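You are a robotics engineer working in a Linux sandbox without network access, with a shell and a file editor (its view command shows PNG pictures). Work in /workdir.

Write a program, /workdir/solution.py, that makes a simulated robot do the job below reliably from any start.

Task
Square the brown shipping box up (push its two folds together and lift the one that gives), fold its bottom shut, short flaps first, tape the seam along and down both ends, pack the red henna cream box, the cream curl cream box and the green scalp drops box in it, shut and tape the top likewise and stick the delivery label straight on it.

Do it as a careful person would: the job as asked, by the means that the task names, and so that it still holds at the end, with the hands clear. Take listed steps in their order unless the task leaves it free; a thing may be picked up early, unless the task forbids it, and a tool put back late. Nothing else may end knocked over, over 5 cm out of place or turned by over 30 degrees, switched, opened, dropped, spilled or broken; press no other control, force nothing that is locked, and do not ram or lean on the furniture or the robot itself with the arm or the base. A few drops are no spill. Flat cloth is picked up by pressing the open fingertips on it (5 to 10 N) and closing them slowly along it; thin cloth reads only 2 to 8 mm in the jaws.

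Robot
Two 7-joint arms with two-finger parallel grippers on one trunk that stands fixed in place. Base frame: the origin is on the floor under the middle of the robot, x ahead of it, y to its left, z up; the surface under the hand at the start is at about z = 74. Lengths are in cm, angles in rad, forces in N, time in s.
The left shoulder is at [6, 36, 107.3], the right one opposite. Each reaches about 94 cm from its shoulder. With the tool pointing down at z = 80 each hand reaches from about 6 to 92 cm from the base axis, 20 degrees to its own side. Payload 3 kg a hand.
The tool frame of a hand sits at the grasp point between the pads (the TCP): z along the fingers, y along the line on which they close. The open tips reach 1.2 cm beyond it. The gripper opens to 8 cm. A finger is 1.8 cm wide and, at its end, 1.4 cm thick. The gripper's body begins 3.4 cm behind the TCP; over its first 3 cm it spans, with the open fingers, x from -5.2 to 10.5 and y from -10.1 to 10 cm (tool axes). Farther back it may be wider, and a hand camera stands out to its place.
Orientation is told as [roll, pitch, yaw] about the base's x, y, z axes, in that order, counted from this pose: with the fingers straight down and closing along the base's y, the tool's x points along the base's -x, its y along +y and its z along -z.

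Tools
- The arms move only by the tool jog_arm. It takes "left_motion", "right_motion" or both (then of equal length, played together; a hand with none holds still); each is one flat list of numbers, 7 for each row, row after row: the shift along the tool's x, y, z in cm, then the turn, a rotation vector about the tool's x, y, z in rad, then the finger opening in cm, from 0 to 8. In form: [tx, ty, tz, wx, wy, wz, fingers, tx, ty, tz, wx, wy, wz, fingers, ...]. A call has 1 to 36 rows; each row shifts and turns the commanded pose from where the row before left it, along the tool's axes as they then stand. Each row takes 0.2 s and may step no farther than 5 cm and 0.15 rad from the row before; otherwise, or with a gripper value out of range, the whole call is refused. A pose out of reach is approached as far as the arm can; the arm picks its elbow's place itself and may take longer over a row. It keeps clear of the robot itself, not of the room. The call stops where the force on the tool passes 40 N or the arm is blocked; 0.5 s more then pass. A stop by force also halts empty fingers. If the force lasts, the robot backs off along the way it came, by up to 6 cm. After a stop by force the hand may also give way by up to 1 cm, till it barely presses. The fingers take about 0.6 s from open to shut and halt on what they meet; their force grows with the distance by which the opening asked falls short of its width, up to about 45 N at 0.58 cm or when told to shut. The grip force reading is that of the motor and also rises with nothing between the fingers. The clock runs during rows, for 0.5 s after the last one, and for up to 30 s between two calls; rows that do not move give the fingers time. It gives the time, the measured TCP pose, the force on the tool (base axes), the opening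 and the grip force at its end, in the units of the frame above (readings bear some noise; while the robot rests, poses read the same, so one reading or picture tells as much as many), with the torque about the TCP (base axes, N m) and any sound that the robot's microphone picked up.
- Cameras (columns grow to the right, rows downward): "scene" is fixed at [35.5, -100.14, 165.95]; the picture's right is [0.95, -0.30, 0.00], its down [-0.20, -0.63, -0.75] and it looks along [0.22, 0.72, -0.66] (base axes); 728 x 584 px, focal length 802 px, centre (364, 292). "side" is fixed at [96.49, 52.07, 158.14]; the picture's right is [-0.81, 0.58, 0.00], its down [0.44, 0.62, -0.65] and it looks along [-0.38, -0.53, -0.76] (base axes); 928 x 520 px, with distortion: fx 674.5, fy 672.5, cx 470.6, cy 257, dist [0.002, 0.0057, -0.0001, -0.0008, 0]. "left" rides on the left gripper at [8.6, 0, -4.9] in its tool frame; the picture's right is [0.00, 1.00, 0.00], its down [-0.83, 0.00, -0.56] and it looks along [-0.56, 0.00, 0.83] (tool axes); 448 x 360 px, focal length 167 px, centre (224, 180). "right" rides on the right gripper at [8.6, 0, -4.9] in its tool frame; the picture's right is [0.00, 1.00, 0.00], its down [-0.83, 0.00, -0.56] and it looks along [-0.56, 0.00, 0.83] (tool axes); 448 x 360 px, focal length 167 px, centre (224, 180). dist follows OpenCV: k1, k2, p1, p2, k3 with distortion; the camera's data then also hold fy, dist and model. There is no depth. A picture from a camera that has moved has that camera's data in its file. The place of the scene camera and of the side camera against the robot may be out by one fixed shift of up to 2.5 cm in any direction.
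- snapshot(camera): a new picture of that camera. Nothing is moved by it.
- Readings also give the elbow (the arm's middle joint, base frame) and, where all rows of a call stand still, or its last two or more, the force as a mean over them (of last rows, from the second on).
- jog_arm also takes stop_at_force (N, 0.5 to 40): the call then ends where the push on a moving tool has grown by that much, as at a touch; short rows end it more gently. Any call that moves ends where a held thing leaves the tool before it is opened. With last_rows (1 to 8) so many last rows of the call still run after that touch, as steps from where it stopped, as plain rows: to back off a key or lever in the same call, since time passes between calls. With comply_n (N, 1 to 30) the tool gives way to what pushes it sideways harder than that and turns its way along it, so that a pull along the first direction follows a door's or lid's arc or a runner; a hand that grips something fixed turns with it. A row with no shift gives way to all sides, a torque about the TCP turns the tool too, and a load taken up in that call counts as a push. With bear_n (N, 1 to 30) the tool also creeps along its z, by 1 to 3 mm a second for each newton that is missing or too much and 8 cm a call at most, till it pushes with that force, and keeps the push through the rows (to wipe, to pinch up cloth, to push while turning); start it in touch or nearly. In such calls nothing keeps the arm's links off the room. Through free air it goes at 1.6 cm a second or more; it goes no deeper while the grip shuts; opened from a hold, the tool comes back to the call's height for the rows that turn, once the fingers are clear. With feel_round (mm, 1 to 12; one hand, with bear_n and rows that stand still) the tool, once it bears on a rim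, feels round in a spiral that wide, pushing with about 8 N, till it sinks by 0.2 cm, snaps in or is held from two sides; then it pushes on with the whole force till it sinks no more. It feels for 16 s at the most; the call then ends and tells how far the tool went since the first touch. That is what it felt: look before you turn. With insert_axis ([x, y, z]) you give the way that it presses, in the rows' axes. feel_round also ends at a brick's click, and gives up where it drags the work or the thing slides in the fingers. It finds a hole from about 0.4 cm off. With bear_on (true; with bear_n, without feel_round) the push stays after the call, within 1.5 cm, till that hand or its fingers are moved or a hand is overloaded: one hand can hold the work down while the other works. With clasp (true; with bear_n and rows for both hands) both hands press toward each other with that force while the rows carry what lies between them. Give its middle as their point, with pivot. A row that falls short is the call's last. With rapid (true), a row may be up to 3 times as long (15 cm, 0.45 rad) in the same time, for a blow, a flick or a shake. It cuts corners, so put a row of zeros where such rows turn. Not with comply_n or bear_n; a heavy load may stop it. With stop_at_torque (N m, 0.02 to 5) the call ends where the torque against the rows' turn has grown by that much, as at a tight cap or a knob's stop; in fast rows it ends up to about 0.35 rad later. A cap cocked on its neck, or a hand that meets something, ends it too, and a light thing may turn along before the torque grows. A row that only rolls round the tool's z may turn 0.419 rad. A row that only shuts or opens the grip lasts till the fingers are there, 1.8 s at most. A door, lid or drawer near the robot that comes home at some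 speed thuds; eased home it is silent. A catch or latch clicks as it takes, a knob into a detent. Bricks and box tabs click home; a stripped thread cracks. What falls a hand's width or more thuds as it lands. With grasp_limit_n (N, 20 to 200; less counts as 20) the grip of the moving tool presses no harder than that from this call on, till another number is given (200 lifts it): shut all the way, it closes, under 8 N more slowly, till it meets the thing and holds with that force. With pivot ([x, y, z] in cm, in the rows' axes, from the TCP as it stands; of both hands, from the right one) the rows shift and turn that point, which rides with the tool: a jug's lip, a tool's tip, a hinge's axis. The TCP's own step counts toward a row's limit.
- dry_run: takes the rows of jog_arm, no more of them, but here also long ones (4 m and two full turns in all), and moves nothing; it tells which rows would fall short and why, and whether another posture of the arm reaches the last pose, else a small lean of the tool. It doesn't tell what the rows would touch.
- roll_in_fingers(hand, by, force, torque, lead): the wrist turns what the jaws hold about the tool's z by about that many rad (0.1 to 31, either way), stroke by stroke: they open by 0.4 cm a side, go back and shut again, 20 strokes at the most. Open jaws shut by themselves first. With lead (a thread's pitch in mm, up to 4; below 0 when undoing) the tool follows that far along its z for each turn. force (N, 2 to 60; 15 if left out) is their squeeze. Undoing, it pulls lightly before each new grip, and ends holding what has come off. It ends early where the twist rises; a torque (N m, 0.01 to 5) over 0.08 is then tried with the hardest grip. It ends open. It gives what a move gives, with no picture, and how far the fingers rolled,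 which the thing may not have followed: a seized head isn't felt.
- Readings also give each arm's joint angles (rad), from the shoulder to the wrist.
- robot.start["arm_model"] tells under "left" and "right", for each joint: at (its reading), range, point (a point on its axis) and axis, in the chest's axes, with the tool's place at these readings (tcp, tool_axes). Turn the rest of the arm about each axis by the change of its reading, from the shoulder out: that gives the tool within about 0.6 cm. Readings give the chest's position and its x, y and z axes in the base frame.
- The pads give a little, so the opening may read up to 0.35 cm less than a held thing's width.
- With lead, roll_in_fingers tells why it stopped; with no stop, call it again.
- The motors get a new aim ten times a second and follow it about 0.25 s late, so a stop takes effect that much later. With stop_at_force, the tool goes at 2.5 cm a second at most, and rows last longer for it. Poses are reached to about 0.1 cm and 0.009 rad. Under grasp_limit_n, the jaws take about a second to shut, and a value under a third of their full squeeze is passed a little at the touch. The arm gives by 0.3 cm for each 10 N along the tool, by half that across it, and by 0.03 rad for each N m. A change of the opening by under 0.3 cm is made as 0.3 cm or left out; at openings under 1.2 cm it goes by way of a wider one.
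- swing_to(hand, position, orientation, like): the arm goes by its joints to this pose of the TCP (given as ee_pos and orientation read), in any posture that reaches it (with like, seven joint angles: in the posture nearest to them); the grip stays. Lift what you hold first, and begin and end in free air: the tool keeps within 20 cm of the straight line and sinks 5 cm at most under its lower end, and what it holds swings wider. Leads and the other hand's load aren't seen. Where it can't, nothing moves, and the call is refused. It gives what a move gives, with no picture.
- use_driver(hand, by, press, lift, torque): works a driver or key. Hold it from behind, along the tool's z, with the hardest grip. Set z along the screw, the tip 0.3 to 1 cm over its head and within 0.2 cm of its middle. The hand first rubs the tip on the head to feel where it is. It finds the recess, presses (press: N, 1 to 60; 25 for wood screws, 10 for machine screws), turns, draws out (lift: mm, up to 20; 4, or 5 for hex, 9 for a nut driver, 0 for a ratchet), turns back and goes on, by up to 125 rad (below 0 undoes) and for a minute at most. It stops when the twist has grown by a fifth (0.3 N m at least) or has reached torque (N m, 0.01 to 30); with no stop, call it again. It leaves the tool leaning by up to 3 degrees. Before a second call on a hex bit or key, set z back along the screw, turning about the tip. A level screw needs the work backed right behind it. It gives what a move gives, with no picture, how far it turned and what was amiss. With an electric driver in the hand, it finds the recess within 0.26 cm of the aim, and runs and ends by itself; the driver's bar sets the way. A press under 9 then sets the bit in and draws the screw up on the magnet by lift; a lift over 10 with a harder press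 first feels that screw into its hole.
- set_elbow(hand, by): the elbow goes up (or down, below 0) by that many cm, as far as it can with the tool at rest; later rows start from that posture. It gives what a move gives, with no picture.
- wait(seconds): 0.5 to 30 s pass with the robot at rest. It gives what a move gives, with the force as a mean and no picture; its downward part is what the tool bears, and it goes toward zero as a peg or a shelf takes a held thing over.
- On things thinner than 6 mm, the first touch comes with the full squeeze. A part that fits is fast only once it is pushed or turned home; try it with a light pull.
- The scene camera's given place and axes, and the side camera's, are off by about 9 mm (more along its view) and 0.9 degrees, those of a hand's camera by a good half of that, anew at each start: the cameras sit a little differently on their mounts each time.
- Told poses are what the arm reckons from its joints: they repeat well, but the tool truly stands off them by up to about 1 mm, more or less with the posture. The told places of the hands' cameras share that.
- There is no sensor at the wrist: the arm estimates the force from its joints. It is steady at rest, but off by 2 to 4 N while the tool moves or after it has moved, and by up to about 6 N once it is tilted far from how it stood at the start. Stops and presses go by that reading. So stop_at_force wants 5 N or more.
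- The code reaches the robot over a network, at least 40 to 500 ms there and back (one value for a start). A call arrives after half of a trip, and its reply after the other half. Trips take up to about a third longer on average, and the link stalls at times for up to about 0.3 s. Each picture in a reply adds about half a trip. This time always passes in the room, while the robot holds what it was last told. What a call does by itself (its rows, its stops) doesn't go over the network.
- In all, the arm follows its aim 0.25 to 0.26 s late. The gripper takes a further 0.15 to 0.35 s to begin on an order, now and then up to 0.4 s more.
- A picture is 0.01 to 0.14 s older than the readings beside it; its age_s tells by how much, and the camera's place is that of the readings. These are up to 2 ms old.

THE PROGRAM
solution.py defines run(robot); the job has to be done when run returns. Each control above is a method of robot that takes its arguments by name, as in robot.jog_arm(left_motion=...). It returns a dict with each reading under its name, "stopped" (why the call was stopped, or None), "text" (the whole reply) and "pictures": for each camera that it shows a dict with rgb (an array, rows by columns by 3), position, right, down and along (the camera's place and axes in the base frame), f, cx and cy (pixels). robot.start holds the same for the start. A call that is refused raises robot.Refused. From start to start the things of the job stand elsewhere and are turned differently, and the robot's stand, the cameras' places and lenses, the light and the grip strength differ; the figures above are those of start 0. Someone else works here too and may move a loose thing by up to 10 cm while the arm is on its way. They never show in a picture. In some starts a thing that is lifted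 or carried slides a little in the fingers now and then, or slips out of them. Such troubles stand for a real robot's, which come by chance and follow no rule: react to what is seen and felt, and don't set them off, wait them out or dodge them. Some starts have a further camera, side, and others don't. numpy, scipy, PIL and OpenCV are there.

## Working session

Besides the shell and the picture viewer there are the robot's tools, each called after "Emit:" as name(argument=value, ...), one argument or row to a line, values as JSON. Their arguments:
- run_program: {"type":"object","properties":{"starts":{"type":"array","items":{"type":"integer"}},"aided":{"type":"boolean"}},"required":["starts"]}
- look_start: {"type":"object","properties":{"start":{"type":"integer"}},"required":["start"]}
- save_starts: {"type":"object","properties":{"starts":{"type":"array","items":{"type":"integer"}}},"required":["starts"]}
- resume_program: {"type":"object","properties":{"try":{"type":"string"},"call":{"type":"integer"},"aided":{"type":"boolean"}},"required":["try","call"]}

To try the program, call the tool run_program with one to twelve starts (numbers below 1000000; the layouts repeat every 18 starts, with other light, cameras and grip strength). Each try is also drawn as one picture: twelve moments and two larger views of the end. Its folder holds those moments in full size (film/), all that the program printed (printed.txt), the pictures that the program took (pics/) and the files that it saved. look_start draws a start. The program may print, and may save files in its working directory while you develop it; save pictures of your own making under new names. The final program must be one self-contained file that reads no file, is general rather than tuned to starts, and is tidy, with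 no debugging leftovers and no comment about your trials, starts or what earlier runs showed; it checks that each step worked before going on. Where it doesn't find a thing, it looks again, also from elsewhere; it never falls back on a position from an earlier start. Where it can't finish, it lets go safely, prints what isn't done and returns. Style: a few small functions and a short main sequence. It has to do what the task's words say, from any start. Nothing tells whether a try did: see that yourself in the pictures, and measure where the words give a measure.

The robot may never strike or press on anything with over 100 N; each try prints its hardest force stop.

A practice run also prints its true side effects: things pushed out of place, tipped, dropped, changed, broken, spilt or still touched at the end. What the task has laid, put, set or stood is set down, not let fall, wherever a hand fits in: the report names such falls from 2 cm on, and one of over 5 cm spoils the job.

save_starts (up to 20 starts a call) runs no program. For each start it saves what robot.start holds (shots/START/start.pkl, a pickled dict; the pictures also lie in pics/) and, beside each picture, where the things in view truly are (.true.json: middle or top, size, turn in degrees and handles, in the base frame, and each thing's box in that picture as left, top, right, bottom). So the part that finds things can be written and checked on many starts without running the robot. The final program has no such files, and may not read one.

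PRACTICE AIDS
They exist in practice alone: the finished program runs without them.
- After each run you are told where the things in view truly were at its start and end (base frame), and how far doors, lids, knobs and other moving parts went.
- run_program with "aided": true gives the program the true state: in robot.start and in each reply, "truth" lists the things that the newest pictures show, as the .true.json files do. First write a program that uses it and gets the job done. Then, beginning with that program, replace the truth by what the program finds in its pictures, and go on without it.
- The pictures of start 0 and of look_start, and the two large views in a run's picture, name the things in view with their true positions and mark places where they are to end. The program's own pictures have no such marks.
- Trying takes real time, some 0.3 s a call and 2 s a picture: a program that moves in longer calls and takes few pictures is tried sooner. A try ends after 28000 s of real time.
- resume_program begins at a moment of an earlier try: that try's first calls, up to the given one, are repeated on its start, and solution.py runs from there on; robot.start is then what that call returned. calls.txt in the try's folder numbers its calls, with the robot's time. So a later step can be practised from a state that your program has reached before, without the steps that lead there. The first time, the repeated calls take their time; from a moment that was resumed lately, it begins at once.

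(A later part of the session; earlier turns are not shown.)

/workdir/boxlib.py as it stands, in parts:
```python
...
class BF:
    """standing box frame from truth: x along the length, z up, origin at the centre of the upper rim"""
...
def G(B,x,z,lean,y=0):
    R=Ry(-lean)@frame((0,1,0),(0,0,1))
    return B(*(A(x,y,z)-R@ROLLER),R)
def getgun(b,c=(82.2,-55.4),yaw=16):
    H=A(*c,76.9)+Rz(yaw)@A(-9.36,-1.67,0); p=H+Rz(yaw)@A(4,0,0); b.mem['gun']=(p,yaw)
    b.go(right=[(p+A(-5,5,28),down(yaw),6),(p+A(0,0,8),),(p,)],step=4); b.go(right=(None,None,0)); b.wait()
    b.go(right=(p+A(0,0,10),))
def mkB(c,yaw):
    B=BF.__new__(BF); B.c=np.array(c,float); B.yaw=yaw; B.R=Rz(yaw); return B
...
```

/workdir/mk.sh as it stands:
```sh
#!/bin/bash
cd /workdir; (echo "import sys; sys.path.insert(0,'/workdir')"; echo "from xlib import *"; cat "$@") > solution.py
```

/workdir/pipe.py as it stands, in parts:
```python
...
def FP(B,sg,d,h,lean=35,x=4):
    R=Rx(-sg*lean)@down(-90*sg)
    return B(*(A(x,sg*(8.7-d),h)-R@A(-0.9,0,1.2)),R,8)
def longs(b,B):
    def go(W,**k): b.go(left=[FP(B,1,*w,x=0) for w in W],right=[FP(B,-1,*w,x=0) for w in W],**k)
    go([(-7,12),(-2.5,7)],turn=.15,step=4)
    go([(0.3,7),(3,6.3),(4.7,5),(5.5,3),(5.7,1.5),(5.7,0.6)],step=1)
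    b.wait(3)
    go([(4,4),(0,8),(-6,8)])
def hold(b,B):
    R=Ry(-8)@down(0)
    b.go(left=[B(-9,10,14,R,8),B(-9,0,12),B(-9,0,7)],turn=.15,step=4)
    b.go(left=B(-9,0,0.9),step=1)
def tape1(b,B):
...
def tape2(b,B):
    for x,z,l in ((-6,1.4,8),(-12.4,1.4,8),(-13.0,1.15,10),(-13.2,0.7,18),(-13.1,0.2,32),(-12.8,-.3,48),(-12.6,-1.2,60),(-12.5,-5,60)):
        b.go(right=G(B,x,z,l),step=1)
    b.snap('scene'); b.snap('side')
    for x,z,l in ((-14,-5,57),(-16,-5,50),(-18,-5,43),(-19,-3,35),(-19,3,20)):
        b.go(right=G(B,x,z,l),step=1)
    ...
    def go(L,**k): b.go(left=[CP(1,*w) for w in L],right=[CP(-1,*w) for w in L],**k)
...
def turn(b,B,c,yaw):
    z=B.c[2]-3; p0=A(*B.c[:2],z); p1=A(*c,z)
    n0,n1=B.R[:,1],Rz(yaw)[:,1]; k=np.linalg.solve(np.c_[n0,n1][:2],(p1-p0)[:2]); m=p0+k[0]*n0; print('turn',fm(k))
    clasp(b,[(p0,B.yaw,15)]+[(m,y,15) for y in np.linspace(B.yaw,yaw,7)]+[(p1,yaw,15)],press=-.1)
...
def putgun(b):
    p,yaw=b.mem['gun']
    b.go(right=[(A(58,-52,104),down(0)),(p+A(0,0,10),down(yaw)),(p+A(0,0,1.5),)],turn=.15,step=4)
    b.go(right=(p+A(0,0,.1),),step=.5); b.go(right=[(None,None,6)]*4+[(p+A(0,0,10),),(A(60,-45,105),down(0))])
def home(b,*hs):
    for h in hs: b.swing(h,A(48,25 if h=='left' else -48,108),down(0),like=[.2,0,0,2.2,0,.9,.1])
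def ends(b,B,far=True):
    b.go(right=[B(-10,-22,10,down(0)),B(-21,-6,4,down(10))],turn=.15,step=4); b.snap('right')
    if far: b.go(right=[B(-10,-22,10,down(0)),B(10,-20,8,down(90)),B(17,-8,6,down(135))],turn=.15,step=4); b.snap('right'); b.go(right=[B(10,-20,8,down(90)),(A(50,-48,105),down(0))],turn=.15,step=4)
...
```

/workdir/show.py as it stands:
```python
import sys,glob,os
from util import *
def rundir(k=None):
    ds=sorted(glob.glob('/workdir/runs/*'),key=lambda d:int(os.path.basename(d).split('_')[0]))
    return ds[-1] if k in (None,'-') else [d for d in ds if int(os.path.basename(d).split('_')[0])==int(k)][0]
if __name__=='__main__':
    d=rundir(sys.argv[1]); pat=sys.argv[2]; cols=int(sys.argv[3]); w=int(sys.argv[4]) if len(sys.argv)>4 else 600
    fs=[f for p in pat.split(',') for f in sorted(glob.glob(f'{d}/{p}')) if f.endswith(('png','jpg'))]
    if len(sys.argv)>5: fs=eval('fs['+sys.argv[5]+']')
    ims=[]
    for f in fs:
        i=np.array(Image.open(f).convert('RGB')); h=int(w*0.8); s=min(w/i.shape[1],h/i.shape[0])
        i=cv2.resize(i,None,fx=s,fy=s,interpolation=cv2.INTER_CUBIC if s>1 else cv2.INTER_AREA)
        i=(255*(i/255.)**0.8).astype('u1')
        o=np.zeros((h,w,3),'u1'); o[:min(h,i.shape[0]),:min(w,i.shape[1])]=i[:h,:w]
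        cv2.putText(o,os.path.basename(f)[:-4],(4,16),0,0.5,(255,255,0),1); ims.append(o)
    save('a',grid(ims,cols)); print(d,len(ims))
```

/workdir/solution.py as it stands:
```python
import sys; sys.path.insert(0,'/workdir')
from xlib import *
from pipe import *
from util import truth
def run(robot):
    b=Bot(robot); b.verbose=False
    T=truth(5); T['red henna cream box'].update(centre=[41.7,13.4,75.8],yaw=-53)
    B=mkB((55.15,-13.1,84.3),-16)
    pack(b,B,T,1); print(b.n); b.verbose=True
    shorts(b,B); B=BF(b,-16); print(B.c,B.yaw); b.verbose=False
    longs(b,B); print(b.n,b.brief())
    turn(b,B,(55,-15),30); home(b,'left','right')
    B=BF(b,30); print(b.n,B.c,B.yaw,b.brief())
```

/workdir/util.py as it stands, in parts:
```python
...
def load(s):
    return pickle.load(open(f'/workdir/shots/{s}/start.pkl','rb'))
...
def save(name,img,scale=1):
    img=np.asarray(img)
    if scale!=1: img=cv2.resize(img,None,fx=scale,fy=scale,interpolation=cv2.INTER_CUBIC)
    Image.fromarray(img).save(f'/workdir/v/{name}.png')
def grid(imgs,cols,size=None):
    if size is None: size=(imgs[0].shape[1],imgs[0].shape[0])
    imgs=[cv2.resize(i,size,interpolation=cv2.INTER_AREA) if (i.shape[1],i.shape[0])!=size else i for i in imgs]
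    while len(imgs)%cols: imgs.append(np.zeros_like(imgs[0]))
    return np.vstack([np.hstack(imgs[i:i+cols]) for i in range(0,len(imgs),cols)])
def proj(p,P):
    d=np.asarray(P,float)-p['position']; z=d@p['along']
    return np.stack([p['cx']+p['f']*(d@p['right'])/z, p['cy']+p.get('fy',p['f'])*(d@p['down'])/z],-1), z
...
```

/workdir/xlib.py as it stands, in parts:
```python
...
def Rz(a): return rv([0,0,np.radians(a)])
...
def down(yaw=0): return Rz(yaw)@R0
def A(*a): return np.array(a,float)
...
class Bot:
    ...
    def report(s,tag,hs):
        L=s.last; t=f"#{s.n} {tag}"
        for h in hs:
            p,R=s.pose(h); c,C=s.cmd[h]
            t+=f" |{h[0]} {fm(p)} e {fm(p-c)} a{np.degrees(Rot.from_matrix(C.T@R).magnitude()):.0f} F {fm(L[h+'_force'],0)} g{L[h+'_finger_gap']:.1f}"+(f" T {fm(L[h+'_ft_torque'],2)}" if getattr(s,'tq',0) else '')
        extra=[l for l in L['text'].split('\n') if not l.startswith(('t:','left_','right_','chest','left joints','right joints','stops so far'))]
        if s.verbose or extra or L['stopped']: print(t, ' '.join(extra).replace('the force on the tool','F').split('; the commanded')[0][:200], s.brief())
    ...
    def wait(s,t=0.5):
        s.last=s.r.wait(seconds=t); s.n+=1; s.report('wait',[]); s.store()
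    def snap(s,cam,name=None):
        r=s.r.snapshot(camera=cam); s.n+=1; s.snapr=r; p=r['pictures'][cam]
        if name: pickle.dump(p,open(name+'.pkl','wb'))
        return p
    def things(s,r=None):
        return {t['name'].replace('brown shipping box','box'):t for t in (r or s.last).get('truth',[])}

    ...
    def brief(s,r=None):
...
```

Emit:
resume_program(
  try="041_start5",
  call=150,
  aided=true,
)

```text
start 5: the program crashed; ended at 401 s after 36 calls; force stops 1, the hardest at 46 N; side effects: order carton back top is still touched; order carton front top is still touched; picture: runs/042_start5/film.png
truly, at the start (base frame, cm): brown shipping box middle [61.1, -17.3, 74.2], turned -90.0 degrees; red henna cream box middle [50.0, 9.5, 75.8], turned 6.0 degrees; brown shipping box inside top [56.6, -17.3, 82.8], turned -90.0 degrees; cream curl cream box middle [69.6, 15.2, 75.9], turned 118.0 degrees; green scalp drops box middle [64.3, 30.7, 75.8], turned 115.0 degrees; delivery label middle [85.9, 1.9, 81.5], turned -88.0 degrees; brown shipping box left bottom flap middle [52.0, -13.9, 74.9], turned to 0.0 degrees (shut 90.0, open 0.0); brown shipping box front bottom flap middle [51.7, -17.4, 74.2], turned to 0.0 degrees (shut 90.0, open 0.0); brown shipping box left wall middle [61.0, -13.8, 74.9], turned to 2.0 degrees (shut 90.0, open 0.0); brown shipping box back bottom flap middle [51.8, -34.4, 75.2], turned to 0.0 degrees (shut 90.0, open 0.0); brown shipping box left top flap middle [70.0, -13.7, 74.9], turned to 0.0 degrees (shut 90.0, open 0.0); brown shipping box back wall middle [61.2, -34.3, 75.2], turned to 178.0 degrees (shut 90.0, open 0.0); brown shipping box front top flap middle [70.5, -17.2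, 74.2], turned to 0.0 degrees (shut 90.0, open 0.0); brown shipping box right bottom flap middle [52.2, -37.9, 74.5], turned to -0.0 degrees (shut 90.0, open 0.0); brown shipping box right wall middle [61.2, -37.8, 74.5], turned to 2.0 degrees (shut 90.0, open 0.0); brown shipping box back top flap middle [70.6, -34.2, 75.2], turned to 0.0 degrees (shut 90.0, open 0.0)
truly, at the end (base frame, cm): brown shipping box middle [52.9, -21.6, 79.2], turned 163.0 degrees; red henna cream box middle [55.5, -13.3, 80.1], turned -15.0 degrees; cream curl cream box middle [58.0, -14.2, 76.5], turned 164.0 degrees; green scalp drops box middle [52.0, -12.1, 76.5], turned 163.0 degrees; delivery label middle [85.9, 1.9, 81.5], turned -88.0 degrees; brown shipping box front top flap middle [54.2, -17.4, 84.5], turned to 87.7 degrees (shut 90.0, open 0.0); brown shipping box back top flap middle [56.2, -8.9, 84.6], turned to 86.0 degrees (shut 90.0, open 0.0); brown shipping box back wall middle [57.5, -4.8, 79.2], turned to 92.3 degrees (shut 90.0, open 0.0); brown shipping box left top flap middle [62.7, -15.7, 83.9], turned to 89.7 degrees (shut 90.0, open 0.0); brown shipping box right top flap middle [47.8, -10.7, 83.9], turned to 89.6 degrees (shut 90.0, open 0.0); brown shipping box front bottom flap middle [54.2, -17.4, 74.2], turned to 90.1 degrees (shut 90.0, open 0.0); brown shipping box back bottom flap middle [56.2, -8.9, 74.2], turned to 90.1 degrees (shut 90.0, open 0.0); brown shipping box left bottom flap middle [62.7, -15.7, 74.5], turned to 89.8 degrees (shut 90.0, open 0.0); brown shipping box left wall middle [66.9, -16.8, 79.2], turned to 87.7 degrees (shut 90.0, open 0.0); brown shipping box right wall middle [43.6, -9.5, 79.2], turned to 87.7 degrees (shut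 90.0, open 0.0); brown shipping box right bottom flap middle [47.8, -10.7, 74.5], turned to 89.8 degrees (shut 90.0, open 0.0)
truly, parts that move: brown shipping box left bottom flap turns from 90 (shut) to 0 (open) degrees: 0 at the start, 0 to 89.9 on the way, 89.8 at the end; brown shipping box front bottom flap turns from 90 (shut) to 0 (open) degrees: 0 at the start, 0 to 90.2 on the way, 90.1 at the end; brown shipping box left wall turns from 90 (shut) to 0 (open) degrees: 2 at the start, 2 to 87.8 on the way, 87.7 at the end; brown shipping box back bottom flap turns from 90 (shut) to 0 (open) degrees: 0 at the start, 0 to 90.2 on the way, 90.1 at the end; brown shipping box left top flap turns from 90 (shut) to 0 (open) degrees: 0 at the start, -0.8 to 147.7 on the way, 89.7 at the end; brown shipping box back wall turns from 90 (shut) to 0 (open) degrees: 178 at the start, 92.2 to 178 on the way, 92.3 at the end; brown shipping box front top flap turns from 90 (shut) to 0 (open) degrees: 0 at the start, 0 to 87.7 on the way, 87.7 at the end; brown shipping box right bottom flap turns from 90 (shut) to 0 (open) degrees: -0 at the start, -0 to 89.9 on the way, 89.8 at the end
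it hardest press of base, trunk or arm so far: 39 N 
#172  |l 39.7,11.8,97.9 e 0.1,0,0.1 a0 F -2,-2,-2 g5.0 hardest press of base, trunk or arm so far: 39 N 
#173  |l 54.5,-15.7,90.2 e 0.1,0,-0.1 a0 F -2,-1,-1 g5.0 hardest press of base, trunk or arm so far: 39 N 
#175  |l 54.5,-15.6,81.2 e 0,0.1,-0.1 a0 F -0,-1,-1 g5.0 hardest press of base, trunk or arm so far: 39 N 
#176  |l 54.5,-15.6,81.2 e 0,0.1,-0.1 a0 F -1,-1,1 g6.2 hardest press of base, trunk or arm so far: 39 N 
#177  |l 54.5,-15.6,98.2 e 0.1,0,-0.1 a0 F -0,0,2 g6.2 hardest press of base, trunk or arm so far: 39 N 
[([55.4, -13.2, 80.1], -14.0, 4, '0.3,0,-4.2'), ([57.9, -14.2, 76.6], 165.0, 7, '2.9,-0.3,-7.7'), ([51.8, -12.1, 76.5], 164.0, 11, '-3.5,0,-7.8')]
178
#179  |l 36.0,-10.4,90.0 e 0.1,-0.1,0 a0 F 1,-3,-0 g8.0 |r 74.4,-15.9,90.0 e 0,0,0 a0 F 0,0,-2 g8.0 hardest press of base, trunk or arm so far: 39 N || W=87.7 bb=90 fb=90 lb=90 rb=90 B 52.9,-21.5,79.2 y163 t90
#180  |l 43.6,-12.6,82.0 e 0.1,-0.1,0.3 a0 F -1,-1,6 g8.0 |r 66.9,-13.7,81.9 e 0,0.1,0.2 a0 F 0,2,5 g8.0 hardest press of base, trunk or arm so far: 39 N || W=87.7 bb=90 fb=90 lb=90 lt=121 rb=90 rt=119 B 53.0,-21.6,79.2 y164 t90
#181  |l 43.7,-12.5,81.8 e 0.2,0,0.1 a0 F 3,-0,1 g2.4 |r 66.7,-13.7,81.7 e -0.2,0.1,0 a1 F -2,-0,0 g2.7 hardest press of base, trunk or arm so far: 39 N stopped in row 6 (left hand): the held thing left the tool || W=87.7 bb=90 fb=90 lb=90 lt=146 rb=90 rt=147 B 52.9,-21.6,79.2 y163 t90
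#182  |l 43.6,-12.4,81.8 e 0.2,0,0.1 a0 F 6,-1,2 g2.4 |r 66.8,-13.7,81.6 e -0.1,0,-0.1 a0 F -5,2,-0 g2.7 hardest press of base, trunk or arm so far: 39 N || W=87.7 bb=90 fb=90 lb=90 lt=148 rb=90 rt=147 B 52.9,-21.6,79.2 y163 t90
#183 wait hardest press of base, trunk or arm so far: 39 N 
#184  |l 40.3,-11.5,96.7 e 0,0,0 a0 F -0,-2,1 g8.0 |r 70.0,-14.7,96.7 e 0,0,-0.1 a0 F 2,-0,-0 g8.0 hardest press of base, trunk or arm so far: 39 N || W=87.7 bb=90 fb=90 lb=90 lt=88 rb=90 rt=88 B 52.9,-21.6,79.2 y163 t90
[ 55.2  -13.2   84.25] -17.0
#185  |l 58.9,-1.2,91.8 e 0,0,0.1 a0 F 0,-2,3 g8.0 |r 51.4,-25.3,91.6 e -0.1,0,-0.1 a0 F -2,0,1 g8.0 hardest press of base, trunk or arm so far: 39 N 
#186  |l 56.4,-9.3,86.3 e -0.1,-0.3,1.0 a0 F -2,1,7 g8.0 |r 54.0,-17.3,86.2 e 0.1,0.2,0.9 a0 F -2,2,5 g8.0 hardest press of base, trunk or arm so far: 39 N stopped in row 15 (right hand): F passed its limit at 46 N (the readings are from after the stop) || W=87.7 bb=90 bt=86 fb=90 ft=88 lb=90 lt=90 rb=90 rt=90 B 52.9,-21.6,79.2 y163 t90
force stop
```

```bash
cd /workdir; head -8 runs/042_start5/printed.txt | cut -c1-220; sed -i "s/'right joints','stops so far'))/'right joints','stops so far')) and l not in s.__dict__.setdefault('seen',[]) and not (l.startswith('hardest') and s.seen.append(l))/" xlib.py; grep -n "seen" xlib.py | cut -c1-80; python3 show.py 42 'film/*' 4 400 0:8
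```

```text
resumed state at call 150
#161  |l 56.9,-16.6,78.9 e 0.3,-0.3,0.9 a1 F 1,-1,0 g4.5 the left forearm leant on something, up to 39 N hardest press of base, trunk or arm so far: 39 N stopped in row 14 (left hand): the arm was blocked (forearm on som
#162  |l 57.0,-16.6,78.9 e 0,0,0 a0 F 1,-1,1 g5.5 the left forearm leant on something, up to 11 N hardest press of base, trunk or arm so far: 39 N 
#163  |l 54.5,-15.6,98.2 e 0.1,0,-0.1 a0 F -1,-1,0 g5.5 the left forearm leant on something, up to 7 N hardest press of base, trunk or arm so far: 39 N 
[([41.7, 13.4, 75.8], -53.0, 0, '-20.2,21.8,-8.5'), ([57.9, -14.2, 76.6], 165.0, 7, '2.9,-0.3,-7.7'), ([51.5, -12.0, 76.5], 164.0, 0, '-3.8,0.1,-7.8')]
#165  |l 39.6,11.9,82.8 e 0.1,0.1,0 a0 F -1,-1,2 g7.2 hardest press of base, trunk or arm so far: 39 N || W=87.7 bb=90 fb=90 lb=90 rb=90 B 52.9,-21.5,79.2 y163 t90
#167  |l 39.7,11.9,82.8 e 0.1,0.1,0 a0 F -0,-1,2 g7.2 hardest press of base, trunk or arm so far: 39 N || W=87.7 lb=90 rb=90 B 52.9,-21.5,79.2 y163 t90
#169  |l 39.6,11.9,76.8 e 0,0.1,0 a0 F -1,-1,1 g7.2 hardest press of base, trunk or arm so far: 39 N 
77:        extra=[l for l in L['text'].split('\n') if not l.startswith(('t:','le
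/workdir/runs/042_start5 8
```

View /workdir/v/a.png

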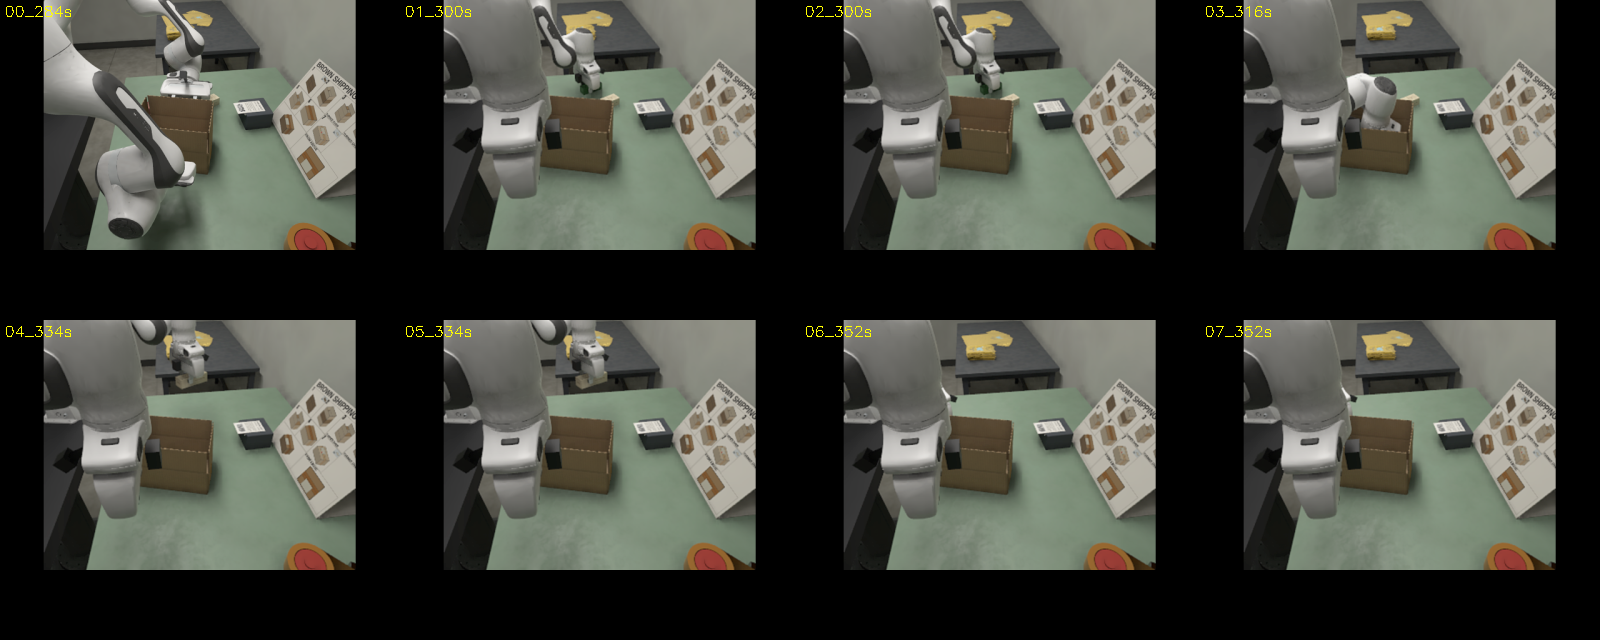

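```bash
cd /workdir
cat > e1.py <<'E'
from pipe import *
def run(robot):
    b=Bot(robot)
    B=mkB((55.2,-13.2,84.25),-17)
    for w in [(0.3,7),(3,6.3),(4,5.6),(4.7,5),(5.2,4),(5.5,3),(5.7,2),(5.7,1.5),(5.7,1.1)]:
        b.go(left=FP(B,1,*w,x=0),right=FP(B,-1,*w,x=0),step=1)
    b.wait(3); b.verbose=False
    W=[(4,4),(0,8),(-6,8)]; b.go(left=[FP(B,1,*w,x=0) for w in W],right=[FP(B,-1,*w,x=0) for w in W])
    turn(b,B,(55,-15),30); home(b,'left','right')
    B=BF(b,30); print(b.n,B.c,B.yaw,b.brief())
E
sed -i 's/if abs(t\[.now.\])>1.5: o/XX/; s/elif abs(t\[.now.\])>1.5: o/elif abs(t["now"])>1.5 and not (k[1]=="b" and abs(t["now"]-90)<1): o/' xlib.py; ./mk.sh e1.py
```

```text
(no output)
```

Emit:
resume_program(
  try="042_start5",
  call=185,
  aided=true,
)

```text
start 5: the program crashed; ended at 399 s after 1 calls; force stops 0; side effects: order carton back top is still touched; order carton front top is still touched; picture: runs/043_start5/film.png
truly, at the start (base frame, cm): brown shipping box middle [61.1, -17.3, 74.2], turned -90.0 degrees; red henna cream box middle [50.0, 9.5, 75.8], turned 6.0 degrees; brown shipping box inside top [56.6, -17.3, 82.8], turned -90.0 degrees; cream curl cream box middle [69.6, 15.2, 75.9], turned 118.0 degrees; green scalp drops box middle [64.3, 30.7, 75.8], turned 115.0 degrees; delivery label middle [85.9, 1.9, 81.5], turned -88.0 degrees; brown shipping box left bottom flap middle [52.0, -13.9, 74.9], turned to 0.0 degrees (shut 90.0, open 0.0); brown shipping box front bottom flap middle [51.7, -17.4, 74.2], turned to 0.0 degrees (shut 90.0, open 0.0); brown shipping box left wall middle [61.0, -13.8, 74.9], turned to 2.0 degrees (shut 90.0, open 0.0); brown shipping box back bottom flap middle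 [51.8, -34.4, 75.2], turned to 0.0 degrees (shut 90.0, open 0.0); brown shipping box left top flap middle [70.0, -13.7, 74.9], turned to 0.0 degrees (shut 90.0, open 0.0); brown shipping box back wall middle [61.2, -34.3, 75.2], turned to 178.0 degrees (shut 90.0, open 0.0); brown shipping box front top flap middle [70.5, -17.2, 74.2], turned to 0.0 degrees (shut 90.0, open 0.0); brown shipping box right bottom flap middle [52.2, -37.9, 74.5], turned to -0.0 degrees (shut 90.0, open 0.0); brown shipping box right wall middle [61.2, -37.8, 74.5], turned to 2.0 degrees (shut 90.0, open 0.0); brown shipping box back top flap middle [70.6, -34.2, 75.2], turned to 0.0 degrees (shut 90.0, open 0.0)
truly, at the end (base frame, cm): brown shipping box middle [52.9, -21.6, 79.2], turned 163.0 degrees; red henna cream box middle [55.5, -13.3, 80.1], turned -15.0 degrees; brown shipping box inside top [55.5, -13.3, 74.8], turned 163.0 degrees; green scalp drops box middle [52.0, -12.1, 76.5], turned 163.0 degrees; delivery label middle [85.9, 1.9, 81.5], turned -88.0 degrees; brown shipping box front top flap middle [53.0, -21.4, 88.6], turned to 2.6 degrees (shut 90.0, open 0.0); brown shipping box back top flap middle [57.4, -5.1, 88.6], turned to 3.7 degrees (shut 90.0, open 0.0); brown shipping box back wall middle [57.5, -4.8, 79.2], turned to 92.3 degrees (shut 90.0, open 0.0); brown shipping box left top flap middle [62.7, -15.7, 84.1], turned to 88.1 degrees (shut 90.0, open 0.0); brown shipping box right top flap middle [47.8, -10.7, 84.1], turned to 88.2 degrees (shut 90.0, open 0.0); brown shipping box front bottom flap middle [54.2, -17.4, 74.2], turned to 90.1 degrees (shut 90.0, open 0.0); brown shipping box back bottom flap middle [56.2, -8.9, 74.2], turned to 90.1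 degrees (shut 90.0, open 0.0); brown shipping box left wall middle [66.8, -16.8, 79.2], turned to 87.7 degrees (shut 90.0, open 0.0); brown shipping box right wall middle [43.6, -9.5, 79.2], turned to 87.7 degrees (shut 90.0, open 0.0); brown shipping box left bottom flap middle [62.7, -15.7, 74.5], turned to 89.8 degrees (shut 90.0, open 0.0); brown shipping box right bottom flap middle [47.8, -10.7, 74.5], turned to 89.8 degrees (shut 90.0, open 0.0)
truly, parts that move: brown shipping box left bottom flap turns from 90 (shut) to 0 (open) degrees: 0 at the start, 0 to 89.9 on the way, 89.8 at the end; brown shipping box front bottom flap turns from 90 (shut) to 0 (open) degrees: 0 at the start, 0 to 90.2 on the way, 90.1 at the end; brown shipping box left wall turns from 90 (shut) to 0 (open) degrees: 2 at the start, 2 to 87.8 on the way, 87.7 at the end; brown shipping box back bottom flap turns from 90 (shut) to 0 (open) degrees: 0 at the start, 0 to 90.2 on the way, 90.1 at the end; brown shipping box left top flap turns from 90 (shut) to 0 (open) degrees: 0 at the start, -0.8 to 147.7 on the way, 88.1 at the end; brown shipping box back wall turns from 90 (shut) to 0 (open) degrees: 178 at the start, 92.2 to 178 on the way, 92.3 at the end; brown shipping box front top flap turns from 90 (shut) to 0 (open) degrees: 0 at the start, 0 to 2.6 on the way, 2.6 at the end; brown shipping box right bottom flap turns from 90 (shut) to 0 (open) degrees: -0 at the start, -0 to 89.9 on the way, 89.8 at the end
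resumed state at call 185
Traceback (most recent call last):
  File "solution.py", line 8, in run
    b.go(left=FP(B,1,*w,x=0),right=FP(B,-1,*w,x=0),step=1)
    ~~~~^^^^^^^^^^^^^^^^^^^^^^^^^^^^^^^^^^^^^^^^^^^^^^^^^^
  File "/workdir/xlib.py", line 63, in go
    s.report(tag,poses)
    ~~~~~~~~^^^^^^^^^^^
  File "/workdir/xlib.py", line 78, in report
    if s.verbose or extra or L['stopped']: print(t, ' '.join(extra).replace('the force on the tool','F').split('; the commanded')[0][:200], s.brief())
                                                                                                                                            ~~~~~~~^^
  File "/workdir/xlib.py", line 106, in brief
    elXX[k[:2]]=t['now']
    ^^^^
NameError: name 'elXX' is not defined
```

```bash
cd /workdir; sed -i 's/elXX\[/elif abs(t["now"])>1.5 and not (k[1]=="b" and abs(t["now"]-90)<1): o[/' xlib.py; python3 -c "import xlib"; sed -n 106p xlib.py
```

```text
                elif abs(t["now"])>1.5 and not (k[1]=="b" and abs(t["now"]-90)<1): o[k[:2]]=t['now']
```

Emit:
resume_program(
  try="042_start5",
  call=185,
  aided=true,
)

```text
start 5: the program ran to its end; ended at 438 s after 24 calls; force stops 0; side effects: none; picture: runs/044_start5/film.png
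truly, at the start (base frame, cm): brown shipping box middle [61.1, -17.3, 74.2], turned -90.0 degrees; red henna cream box middle [50.0, 9.5, 75.8], turned 6.0 degrees; brown shipping box inside top [56.6, -17.3, 82.8], turned -90.0 degrees; cream curl cream box middle [69.6, 15.2, 75.9], turned 118.0 degrees; green scalp drops box middle [64.3, 30.7, 75.8], turned 115.0 degrees; delivery label middle [85.9, 1.9, 81.5], turned -88.0 degrees; brown shipping box left bottom flap middle [52.0, -13.9, 74.9], turned to 0.0 degrees (shut 90.0, open 0.0); brown shipping box front bottom flap middle [51.7, -17.4, 74.2], turned to 0.0 degrees (shut 90.0, open 0.0); brown shipping box left wall middle [61.0, -13.8, 74.9], turned to 2.0 degrees (shut 90.0, open 0.0); brown shipping box back bottom flap middle [51.8, -34.4, 75.2], turned to 0.0 degrees (shut 90.0, open 0.0); brown shipping box left top flap middle [70.0, -13.7, 74.9], turned to 0.0 degrees (shut 90.0, open 0.0); brown shipping box back wall middle [61.2, -34.3, 75.2], turned to 178.0 degrees (shut 90.0, open 0.0); brown shipping box front top flap middle [70.5, -17.2, 74.2], turned to 0.0 degrees (shut 90.0, open 0.0); brown shipping box right bottom flap middle [52.2, -37.9, 74.5], turned to -0.0 degrees (shut 90.0, open 0.0); brown shipping box right wall middle [61.2, -37.8, 74.5], turned to 2.0 degrees (shut 90.0, open 0.0); brown shipping box back top flap middle [70.6, -34.2, 75.2], turned to 0.0 degrees (shut 90.0, open 0.0)
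truly, at the end (base frame, cm): brown shipping box middle [58.4, -23.1, 79.2], turned -150.0 degrees; red henna cream box middle [54.1, -15.6, 80.1], turned 32.0 degrees; delivery label middle [85.9, 1.9, 81.5], turned -88.0 degrees; brown shipping box front top flap middle [56.7, -20.2, 87.1], turned to 50.5 degrees (shut 90.0, open 0.0); brown shipping box right top flap middle [46.9, -19.5, 84.0], turned to 88.8 degrees (shut 90.0, open 0.0); brown shipping box right wall middle [43.2, -21.8, 79.2], turned to 87.7 degrees (shut 90.0, open 0.0); brown shipping box back top flap middle [50.8, -11.2, 87.1], turned to 49.1 degrees (shut 90.0, open 0.0); brown shipping box back wall middle [49.2, -8.4, 79.2], turned to 92.3 degrees (shut 90.0, open 0.0)
truly, parts that move: brown shipping box left bottom flap turns from 90 (shut) to 0 (open) degrees: 0 at the start, 0 to 89.8 on the way, 89.7 at the end; brown shipping box front bottom flap turns from 90 (shut) to 0 (open) degrees: 0 at the start, 0 to 90.1 on the way, 90 at the end; brown shipping box left wall turns from 90 (shut) to 0 (open) degrees: 2 at the start, 2 to 87.7 on the way, 87.7 at the end; brown shipping box back bottom flap turns from 90 (shut) to 0 (open) degrees: 0 at the start, 0 to 90.1 on the way, 90 at the end; brown shipping box left top flap turns from 90 (shut) to 0 (open) degrees: 0 at the start, 0 to 89.7 on the way, 88.9 at the end; brown shipping box back wall turns from 90 (shut) to 0 (open) degrees: 178 at the start, 92.3 to 178 on the way, 92.3 at the end; brown shipping box front top flap turns from 90 (shut) to 0 (open) degrees: 0 at the start, 0 to 89.8 on the way, 50.5 at the end; brown shipping box right bottom flap turns from 90 (shut) to 0 (open) degrees: -0 at the start, -0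 to 89.8 on the way, 89.7 at the end
resumed state at call 185
#186  |l 58.1,-3.8,91.7 e 0,0,0 a0 F -2,-2,2 g8.0 |r 52.3,-22.6,91.7 e 0,0,-0.1 a0 F -0,-0,-0 g8.0 hardest press of base, trunk or arm so far: 39 N || W=87.7 bt=4 ft=3 lt=88 rt=88 B 52.9,-21.6,79.2 y163 t90
#187  |l 57.5,-6.1,91.1 e 0.2,0.3,0.1 a0 F 1,5,4 g8.0 |r 53.1,-20.3,91.0 e 0,-0.3,0 a0 F -4,-5,3 g8.0  || W=87.7 bt=24 ft=24 lt=88 rt=88 B 52.9,-21.5,79.2 y163 t90
#188  |l 57.1,-7.1,90.5 e 0.1,0.3,0.2 a0 F 0,3,8 g8.0 |r 53.4,-19.2,90.4 e 0,-0.2,0.1 a0 F -2,-3,5 g8.0  || W=87.7 bt=34 ft=35 lt=89 rt=88 B 52.9,-21.5,79.2 y163 t90
#189  |l 56.9,-7.8,90.0 e 0.1,0.2,0.3 a0 F -2,2,7 g8.0 |r 53.6,-18.5,89.9 e 0,-0.1,0.2 a0 F -3,-3,8 g8.0  || W=87.7 bt=42 ft=43 lt=89 rt=89 B 52.9,-21.6,79.2 y163 t90
#190  |l 56.7,-8.5,89.1 e 0,0,0.3 a0 F 1,-3,10 g8.0 |r 53.9,-17.9,89.0 e 0.1,0,0.3 a0 F -0,1,8 g8.0  || W=87.7 bt=52 ft=52 lt=89 rt=89 B 52.9,-21.6,79.2 y163 t90
#191  |l 56.6,-8.9,88.2 e 0,-0.2,0.5 a0 F -1,-4,12 g8.0 |r 54.0,-17.6,88.1 e 0.1,0.1,0.4 a0 F -0,4,10 g8.0  || W=87.7 bt=62 ft=63 lt=89 rt=89 B 52.9,-21.6,79.2 y163 t90
#192  |l 56.5,-9.2,87.2 e 0,-0.2,0.5 a0 F -2,-5,12 g8.0 |r 54.0,-17.3,87.0 e 0.1,0.2,0.3 a0 F 1,5,9 g8.0  || W=87.7 bt=75 ft=76 lt=89 rt=89 B 52.9,-21.6,79.2 y163 t90
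#193  |l 56.4,-9.2,86.7 e -0.1,-0.3,0.4 a0 F -2,-7,11 g7.9 |r 54.0,-17.3,86.5 e 0.1,0.2,0.3 a0 F 1,5,9 g8.0  || W=87.7 bt=82 ft=84 lt=90 rt=90 B 52.9,-21.6,79.2 y163 t90
#194  |l 56.4,-9.2,86.2 e -0.1,-0.2,0.4 a0 F -1,-6,11 g7.9 |r 54.0,-17.2,86.0 e 0.1,0.2,0.2 a0 F 2,6,8 g8.0  || W=87.7 bt=87 ft=89 lt=90 rt=90 B 52.9,-21.6,79.2 y163 t90
#195 wait  || W=87.7 bt=87 ft=90 lt=90 rt=90 B 52.9,-21.6,79.2 y163 t90
turn -1.5,-0.5
209 [ 53.8  -15.75  84.25] 30.0 || W=87.7 bt=49 ft=50 rt=89 B 58.4,-23.1,79.2 y-150 t90
```

```bash
cd /workdir
sed -i 's/(5.7,1.5),(5.7,0.6)\]/(5.7,1.8),(5.7,1.2)]/' pipe.py
cat > e1.py <<'E'
from pipe import *
def run(robot):
    b=Bot(robot); b.verbose=False
    B=mkB((53.8,-15.75,84.35),30)
    hold(b,B); print(b.last['left_force']); getgun(b); b.verbose=True
    tape1(b,B); tape2(b,B); b.verbose=False
    b.go(right=[G(B,-10,3,0,-22),(A(58,-52,104),down(0))],left=[B(-1,9,8),B(-12,12,15,down(0))]); b.snap('left')
    home(b,'left'); putgun(b); ends(b,B)
    b.go(left=(A(74,2,92),down(0),8)); b.snap('left'); print(b.things(b.snapr)['delivery label'],b.things(b.snapr).get('label feeder'))
    b.go(left=(A(76,2,84),Ry(-30)@down(0),8)); b.snap('left')
    b.go(left=(A(79,12,86),Rx(-40)@down(-90),8)); b.snap('left')
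    b.go(left=(A(70,10,100),down(0),8)); print(b.n)
E
./mk.sh e1.py
```

```text
(no output)
```

Emit:
resume_program(
  try="044_start5",
  call=209,
  aided=true,
)

```text
start 5: the program ran to its end; ended at 549 s after 51 calls; force stops 0; side effects: none; picture: runs/045_start5/film.png
truly, at the start (base frame, cm): brown shipping box middle [61.1, -17.3, 74.2], turned -90.0 degrees; red henna cream box middle [50.0, 9.5, 75.8], turned 6.0 degrees; brown shipping box inside top [56.6, -17.3, 82.8], turned -90.0 degrees; cream curl cream box middle [69.6, 15.2, 75.9], turned 118.0 degrees; green scalp drops box middle [64.3, 30.7, 75.8], turned 115.0 degrees; delivery label middle [85.9, 1.9, 81.5], turned -88.0 degrees; brown shipping box left bottom flap middle [52.0, -13.9, 74.9], turned to 0.0 degrees (shut 90.0, open 0.0); brown shipping box front bottom flap middle [51.7, -17.4, 74.2], turned to 0.0 degrees (shut 90.0, open 0.0); brown shipping box left wall middle [61.0, -13.8, 74.9], turned to 2.0 degrees (shut 90.0, open 0.0); brown shipping box back bottom flap middle [51.8, -34.4, 75.2], turned to 0.0 degrees (shut 90.0, open 0.0); brown shipping box left top flap middle [70.0, -13.7, 74.9], turned to 0.0 degrees (shut 90.0, open 0.0); brown shipping box back wall middle [61.2, -34.3, 75.2], turned to 178.0 degrees (shut 90.0, open 0.0); brown shipping box front top flap middle [70.5, -17.2, 74.2], turned to 0.0 degrees (shut 90.0, open 0.0); brown shipping box right bottom flap middle [52.2, -37.9, 74.5], turned to -0.0 degrees (shut 90.0, open 0.0); brown shipping box right wall middle [61.2, -37.8, 74.5], turned to 2.0 degrees (shut 90.0, open 0.0); brown shipping box back top flap middle [70.6, -34.2, 75.2], turned to 0.0 degrees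 (shut 90.0, open 0.0)
truly, at the end (base frame, cm): brown shipping box middle [58.5, -23.1, 79.2], turned -150.0 degrees; delivery label middle [85.9, 1.9, 81.5], turned -88.0 degrees; brown shipping box left top flap middle [60.7, -12.0, 83.9], turned to 90.0 degrees (shut 90.0, open 0.0); brown shipping box left wall middle [64.4, -9.7, 79.2], turned to 87.7 degrees (shut 90.0, open 0.0); label feeder middle [88.5, 2.0, 77.7], turned -88.0 degrees; brown shipping box back top flap middle [51.4, -12.1, 84.3], turned to 90.2 degrees (shut 90.0, open 0.0); brown shipping box back wall middle [49.2, -8.4, 79.2], turned to 92.3 degrees (shut 90.0, open 0.0); brown shipping box right top flap middle [46.9, -19.5, 83.9], turned to 90.0 degrees (shut 90.0, open 0.0); brown shipping box front top flap middle [56.3, -19.4, 84.3], turned to 90.2 degrees (shut 90.0, open 0.0); brown shipping box right wall middle [43.3, -21.8, 79.2], turned to 87.7 degrees (shut 90.0, open 0.0); brown shipping box back bottom flap middle [51.4, -12.1, 74.2], turned to 90.0 degrees (shut 90.0, open 0.0)
truly, parts that move: brown shipping box left bottom flap turns from 90 (shut) to 0 (open) degrees: 0 at the start, 0 to 89.8 on the way, 89.7 at the end; brown shipping box front bottom flap turns from 90 (shut) to 0 (open) degrees: 0 at the start, 0 to 90.1 on the way, 90 at the end; brown shipping box left wall turns from 90 (shut) to 0 (open) degrees: 2 at the start, 2 to 87.7 on the way, 87.7 at the end; brown shipping box back bottom flap turns from 90 (shut) to 0 (open) degrees: 0 at the start, 0 to 90.1 on the way, 90 at the end; brown shipping box left top flap turns from 90 (shut) to 0 (open) degrees: 0 at the start, 0 to 90 on the way, 90 at the end; brown shipping box back wall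 turns from 90 (shut) to 0 (open) degrees: 178 at the start, 92.3 to 178 on the way, 92.3 at the end; brown shipping box front top flap turns from 90 (shut) to 0 (open) degrees: 0 at the start, 0 to 90.3 on the way, 90.2 at the end; brown shipping box right bottom flap turns from 90 (shut) to 0 (open) degrees: -0 at the start, -0 to 89.8 on the way, 89.7 at the end
resumed state at call 209
#210  |l 46.2,-20.3,91.4 e 0.2,-0.1,0 a0 F -0,-0,1 g8.0 hardest press of base, trunk or arm so far: 39 N || W=87.7 bt=49 ft=50 lt=89 rt=89 B 58.4,-23.1,79.2 y-150 t90
[0.6, -1.7, 15.2]
#216  |r 65.8,-8.8,104.9 e 0,0,0 a1 F 1,-2,-7 g2.2  || W=87.7 bt=90 ft=89 lt=90 rt=90 B 58.4,-23.1,79.2 y-150 t90
#217  |r 68.8,-7.1,99.0 e 0,0,0 a0 F -0,-2,-8 g2.2  
#219  |r 67.3,-7.9,98.9 e 0.1,0.1,0.1 a2 F 6,4,-7 g2.2 heard: rip || W=87.7 bt=90 ft=89 lt=90 rt=90 B 58.3,-23.2,79.2 y-150 t90
#220  |r 67.3,-7.9,102.0 e 0.1,0.1,0.1 a2 F 4,2,-8 g2.2 heard: snap, rip 
#221  |r 67.3,-7.9,104.0 e 0.1,0.1,0.1 a2 F 4,2,-8 g2.2 heard: rip 
#222  |r 67.2,-8.0,104.9 e 0,0,0.1 a1 F 2,-0,-8 g2.2  
#223  |r 66.0,-8.6,105.5 e 0,0.1,0.1 a1 F 2,1,-4 g2.2 heard: rip || W=87.7 bt=90 ft=90 lt=90 rt=90 B 58.3,-23.2,79.2 y-150 t90
#224  |r 63.8,-9.9,105.6 e -0.1,0,0.1 a0 F 1,-0,-2 g2.2 heard: rip 
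#225  |r 57.4,-13.7,105.6 e -0.1,0,0.1 a0 F 1,-0,-1 g2.2 heard: rip 
#226  |l 49.3,-9.7,86.9 e 0.1,0,0 a0 F 0,0,1 g8.0  
#227  |l 49.3,-9.7,85.9 e 0.2,0,0.6 a1 F -5,0,14 g7.9  
#228  |r 49.1,-18.4,105.6 e -0.1,0,0.1 a0 F 0,1,1 g2.2 heard: rip, rip 
#229  |r 43.5,-21.6,105.4 e -0.1,0,-0.1 a1 F -0,-0,-4 g2.2 heard: rip 
#230  |r 42.5,-22.3,105.3 e 0,0,0 a0 F 0,1,-8 g2.2  
#231  |r 39.9,-23.8,104.6 e -0.1,0,-0.1 a0 F -0,-0,-6 g2.2  
#232  |r 35.8,-26.1,102.7 e -0.2,0,-0.2 a1 F -2,-1,-7 g2.2 heard: rip 
#233  |r 31.9,-28.4,99.5 e -0.2,-0.1,-0.1 a1 F -3,-2,-8 g2.2  || W=87.7 bt=90 ft=90 lt=90 rt=90 B 58.4,-23.2,79.2 y-150 t90
#234  |r 29.5,-29.8,95.8 e -0.2,-0.1,-0.1 a2 F -4,-2,-6 g2.2 heard: rip || W=87.7 bt=90 ft=90 lt=90 rt=90 B 58.5,-23.2,79.2 y-150 t90
#235  |r 29.6,-29.7,91.9 e -0.3,-0.1,-0.1 a2 F -6,-3,-7 g2.2 heard: rip, snap, rip 
#238  |r 29.1,-30.0,92.7 e 0,0,-0.1 a0 F 1,-1,-8 g2.2  
#239  |r 28.9,-30.2,94.4 e 0,0,-0.1 a1 F 0,-1,-8 g2.2  
#240  |r 28.8,-30.1,95.8 e 0,0,-0.1 a1 F 1,0,-7 g2.2  
#241  |r 30.0,-29.5,99.2 e -0.1,0,-0.1 a0 F -1,-2,-9 g2.2  
#242  |r 34.3,-27.0,106.7 e -0.1,0,-0.1 a0 F -1,-1,-9 g2.2 heard: snap 
{'name': 'delivery label', 'centre': [85.9, 1.9, 81.5], 'size': [7.6, 11.4, 0.0], 'yaw': -88.0, 'tilt': 0, 'foot_top_z': [81.4, 81.6]} {'name': 'label feeder', 'centre': [88.5, 2.0, 77.7], 'size': [12.0, 11.8, 7.5], 'yaw': -88.0, 'tilt': 0, 'foot_top_z': [74.0, 81.5]}
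260
```

```bash
cd /workdir; python3 show.py - 'pics/*right.png,pics/*left.png' 3 520 1:
```

```text
/workdir/runs/045_start5 6
```

View /workdir/v/a.png

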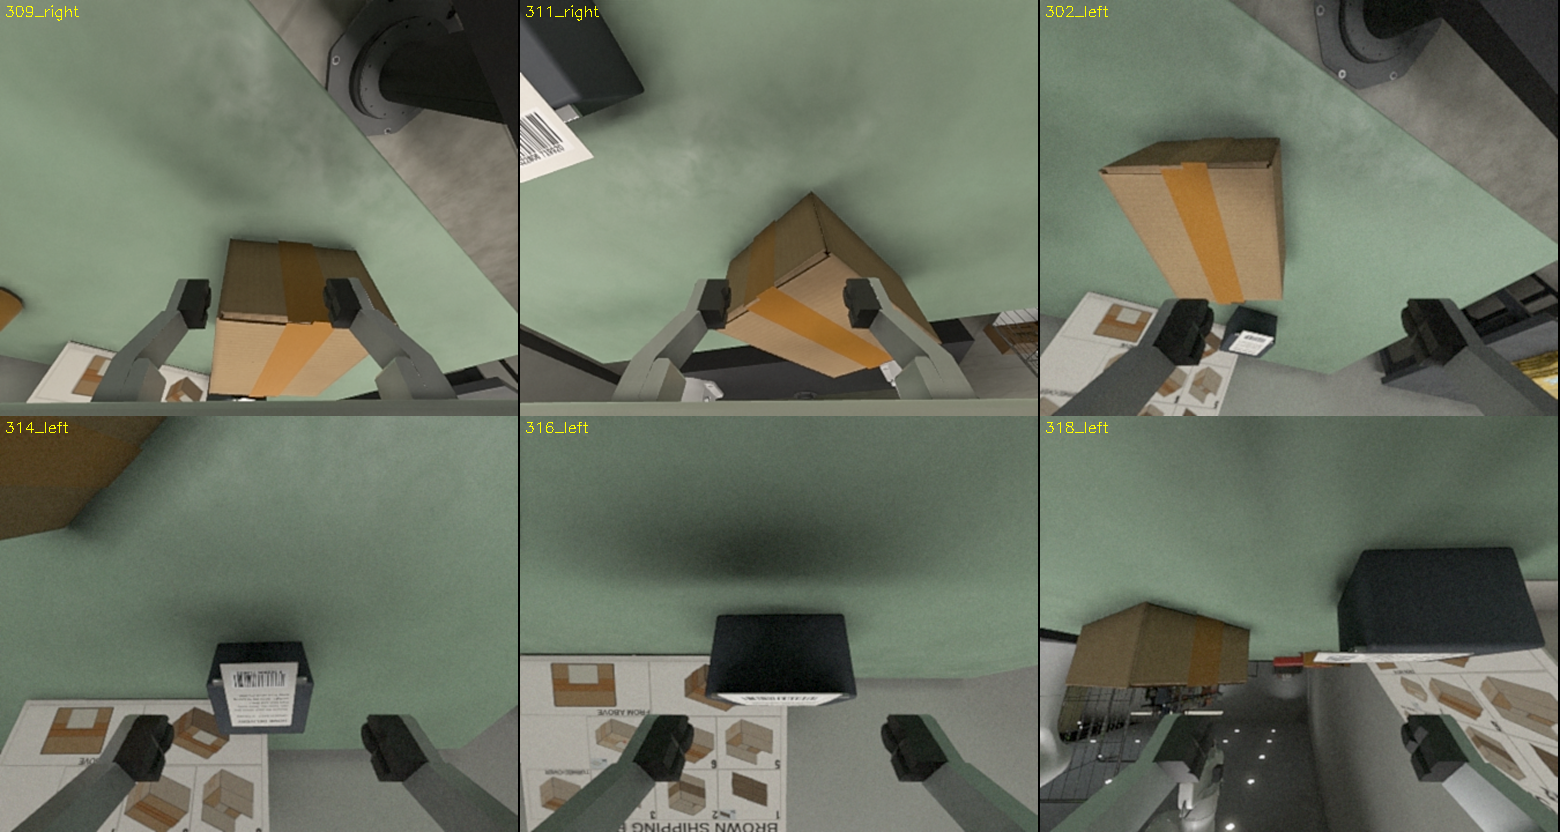

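```bash
cd /workdir
python3 - <<'E'
from util import *
from xlib import *
import glob
def pic(f):
    p={k:np.array(v) for k,v in json.load(open(f[:-3]+'json')).items()}; p['rgb']=np.array(Image.open(f).convert('RGB')); return p
def wall(p,c,yaw,sx):
    Y,Z=np.meshgrid(np.arange(-10,10,.05),np.arange(2,-12,-.05))
    P=c+np.stack([np.full_like(Y,12.38*sx),Y,Z],-1)@Rz(yaw).T; uv,_=proj(p,P)
    o=cv2.remap(p['rgb'],uv[...,0].astype('f4'),uv[...,1].astype('f4'),cv2.INTER_CUBIC); o=(255*(o/255.)**.6).astype('u1')
    for k in range(0,11): cv2.line(o,(0,40+20*k),(25 if k%5 else 60,40+20*k),(255,255,0),1)
    return o
f=sorted(glob.glob('runs/039_start5/pics/*right.png')); g=sorted(glob.glob('runs/045_start5/pics/*right.png'))
ims=[wall(pic(f[0]),A(53.5,-15.85,92.65),30,-1),wall(pic(f[1]),A(53.5,-15.85,92.65),30,1),wall(pic(g[1]),A(53.85,-15.75,84.25),30,-1),wall(pic(g[2]),A(53.85,-15.75,84.25),30,1)]
S=load(5)['pictures']['scene']['rgb']; L=cv2.resize(S[150:500,500:728],None,fx=2.4,fy=2.4,interpolation=cv2.INTER_CUBIC)
o=np.zeros((840,800+L.shape[1],3),'u1'); o[:560,:800]=grid(ims,2); o[:,800:]=L; save('a',o)
E
```

```text
(no output)
```

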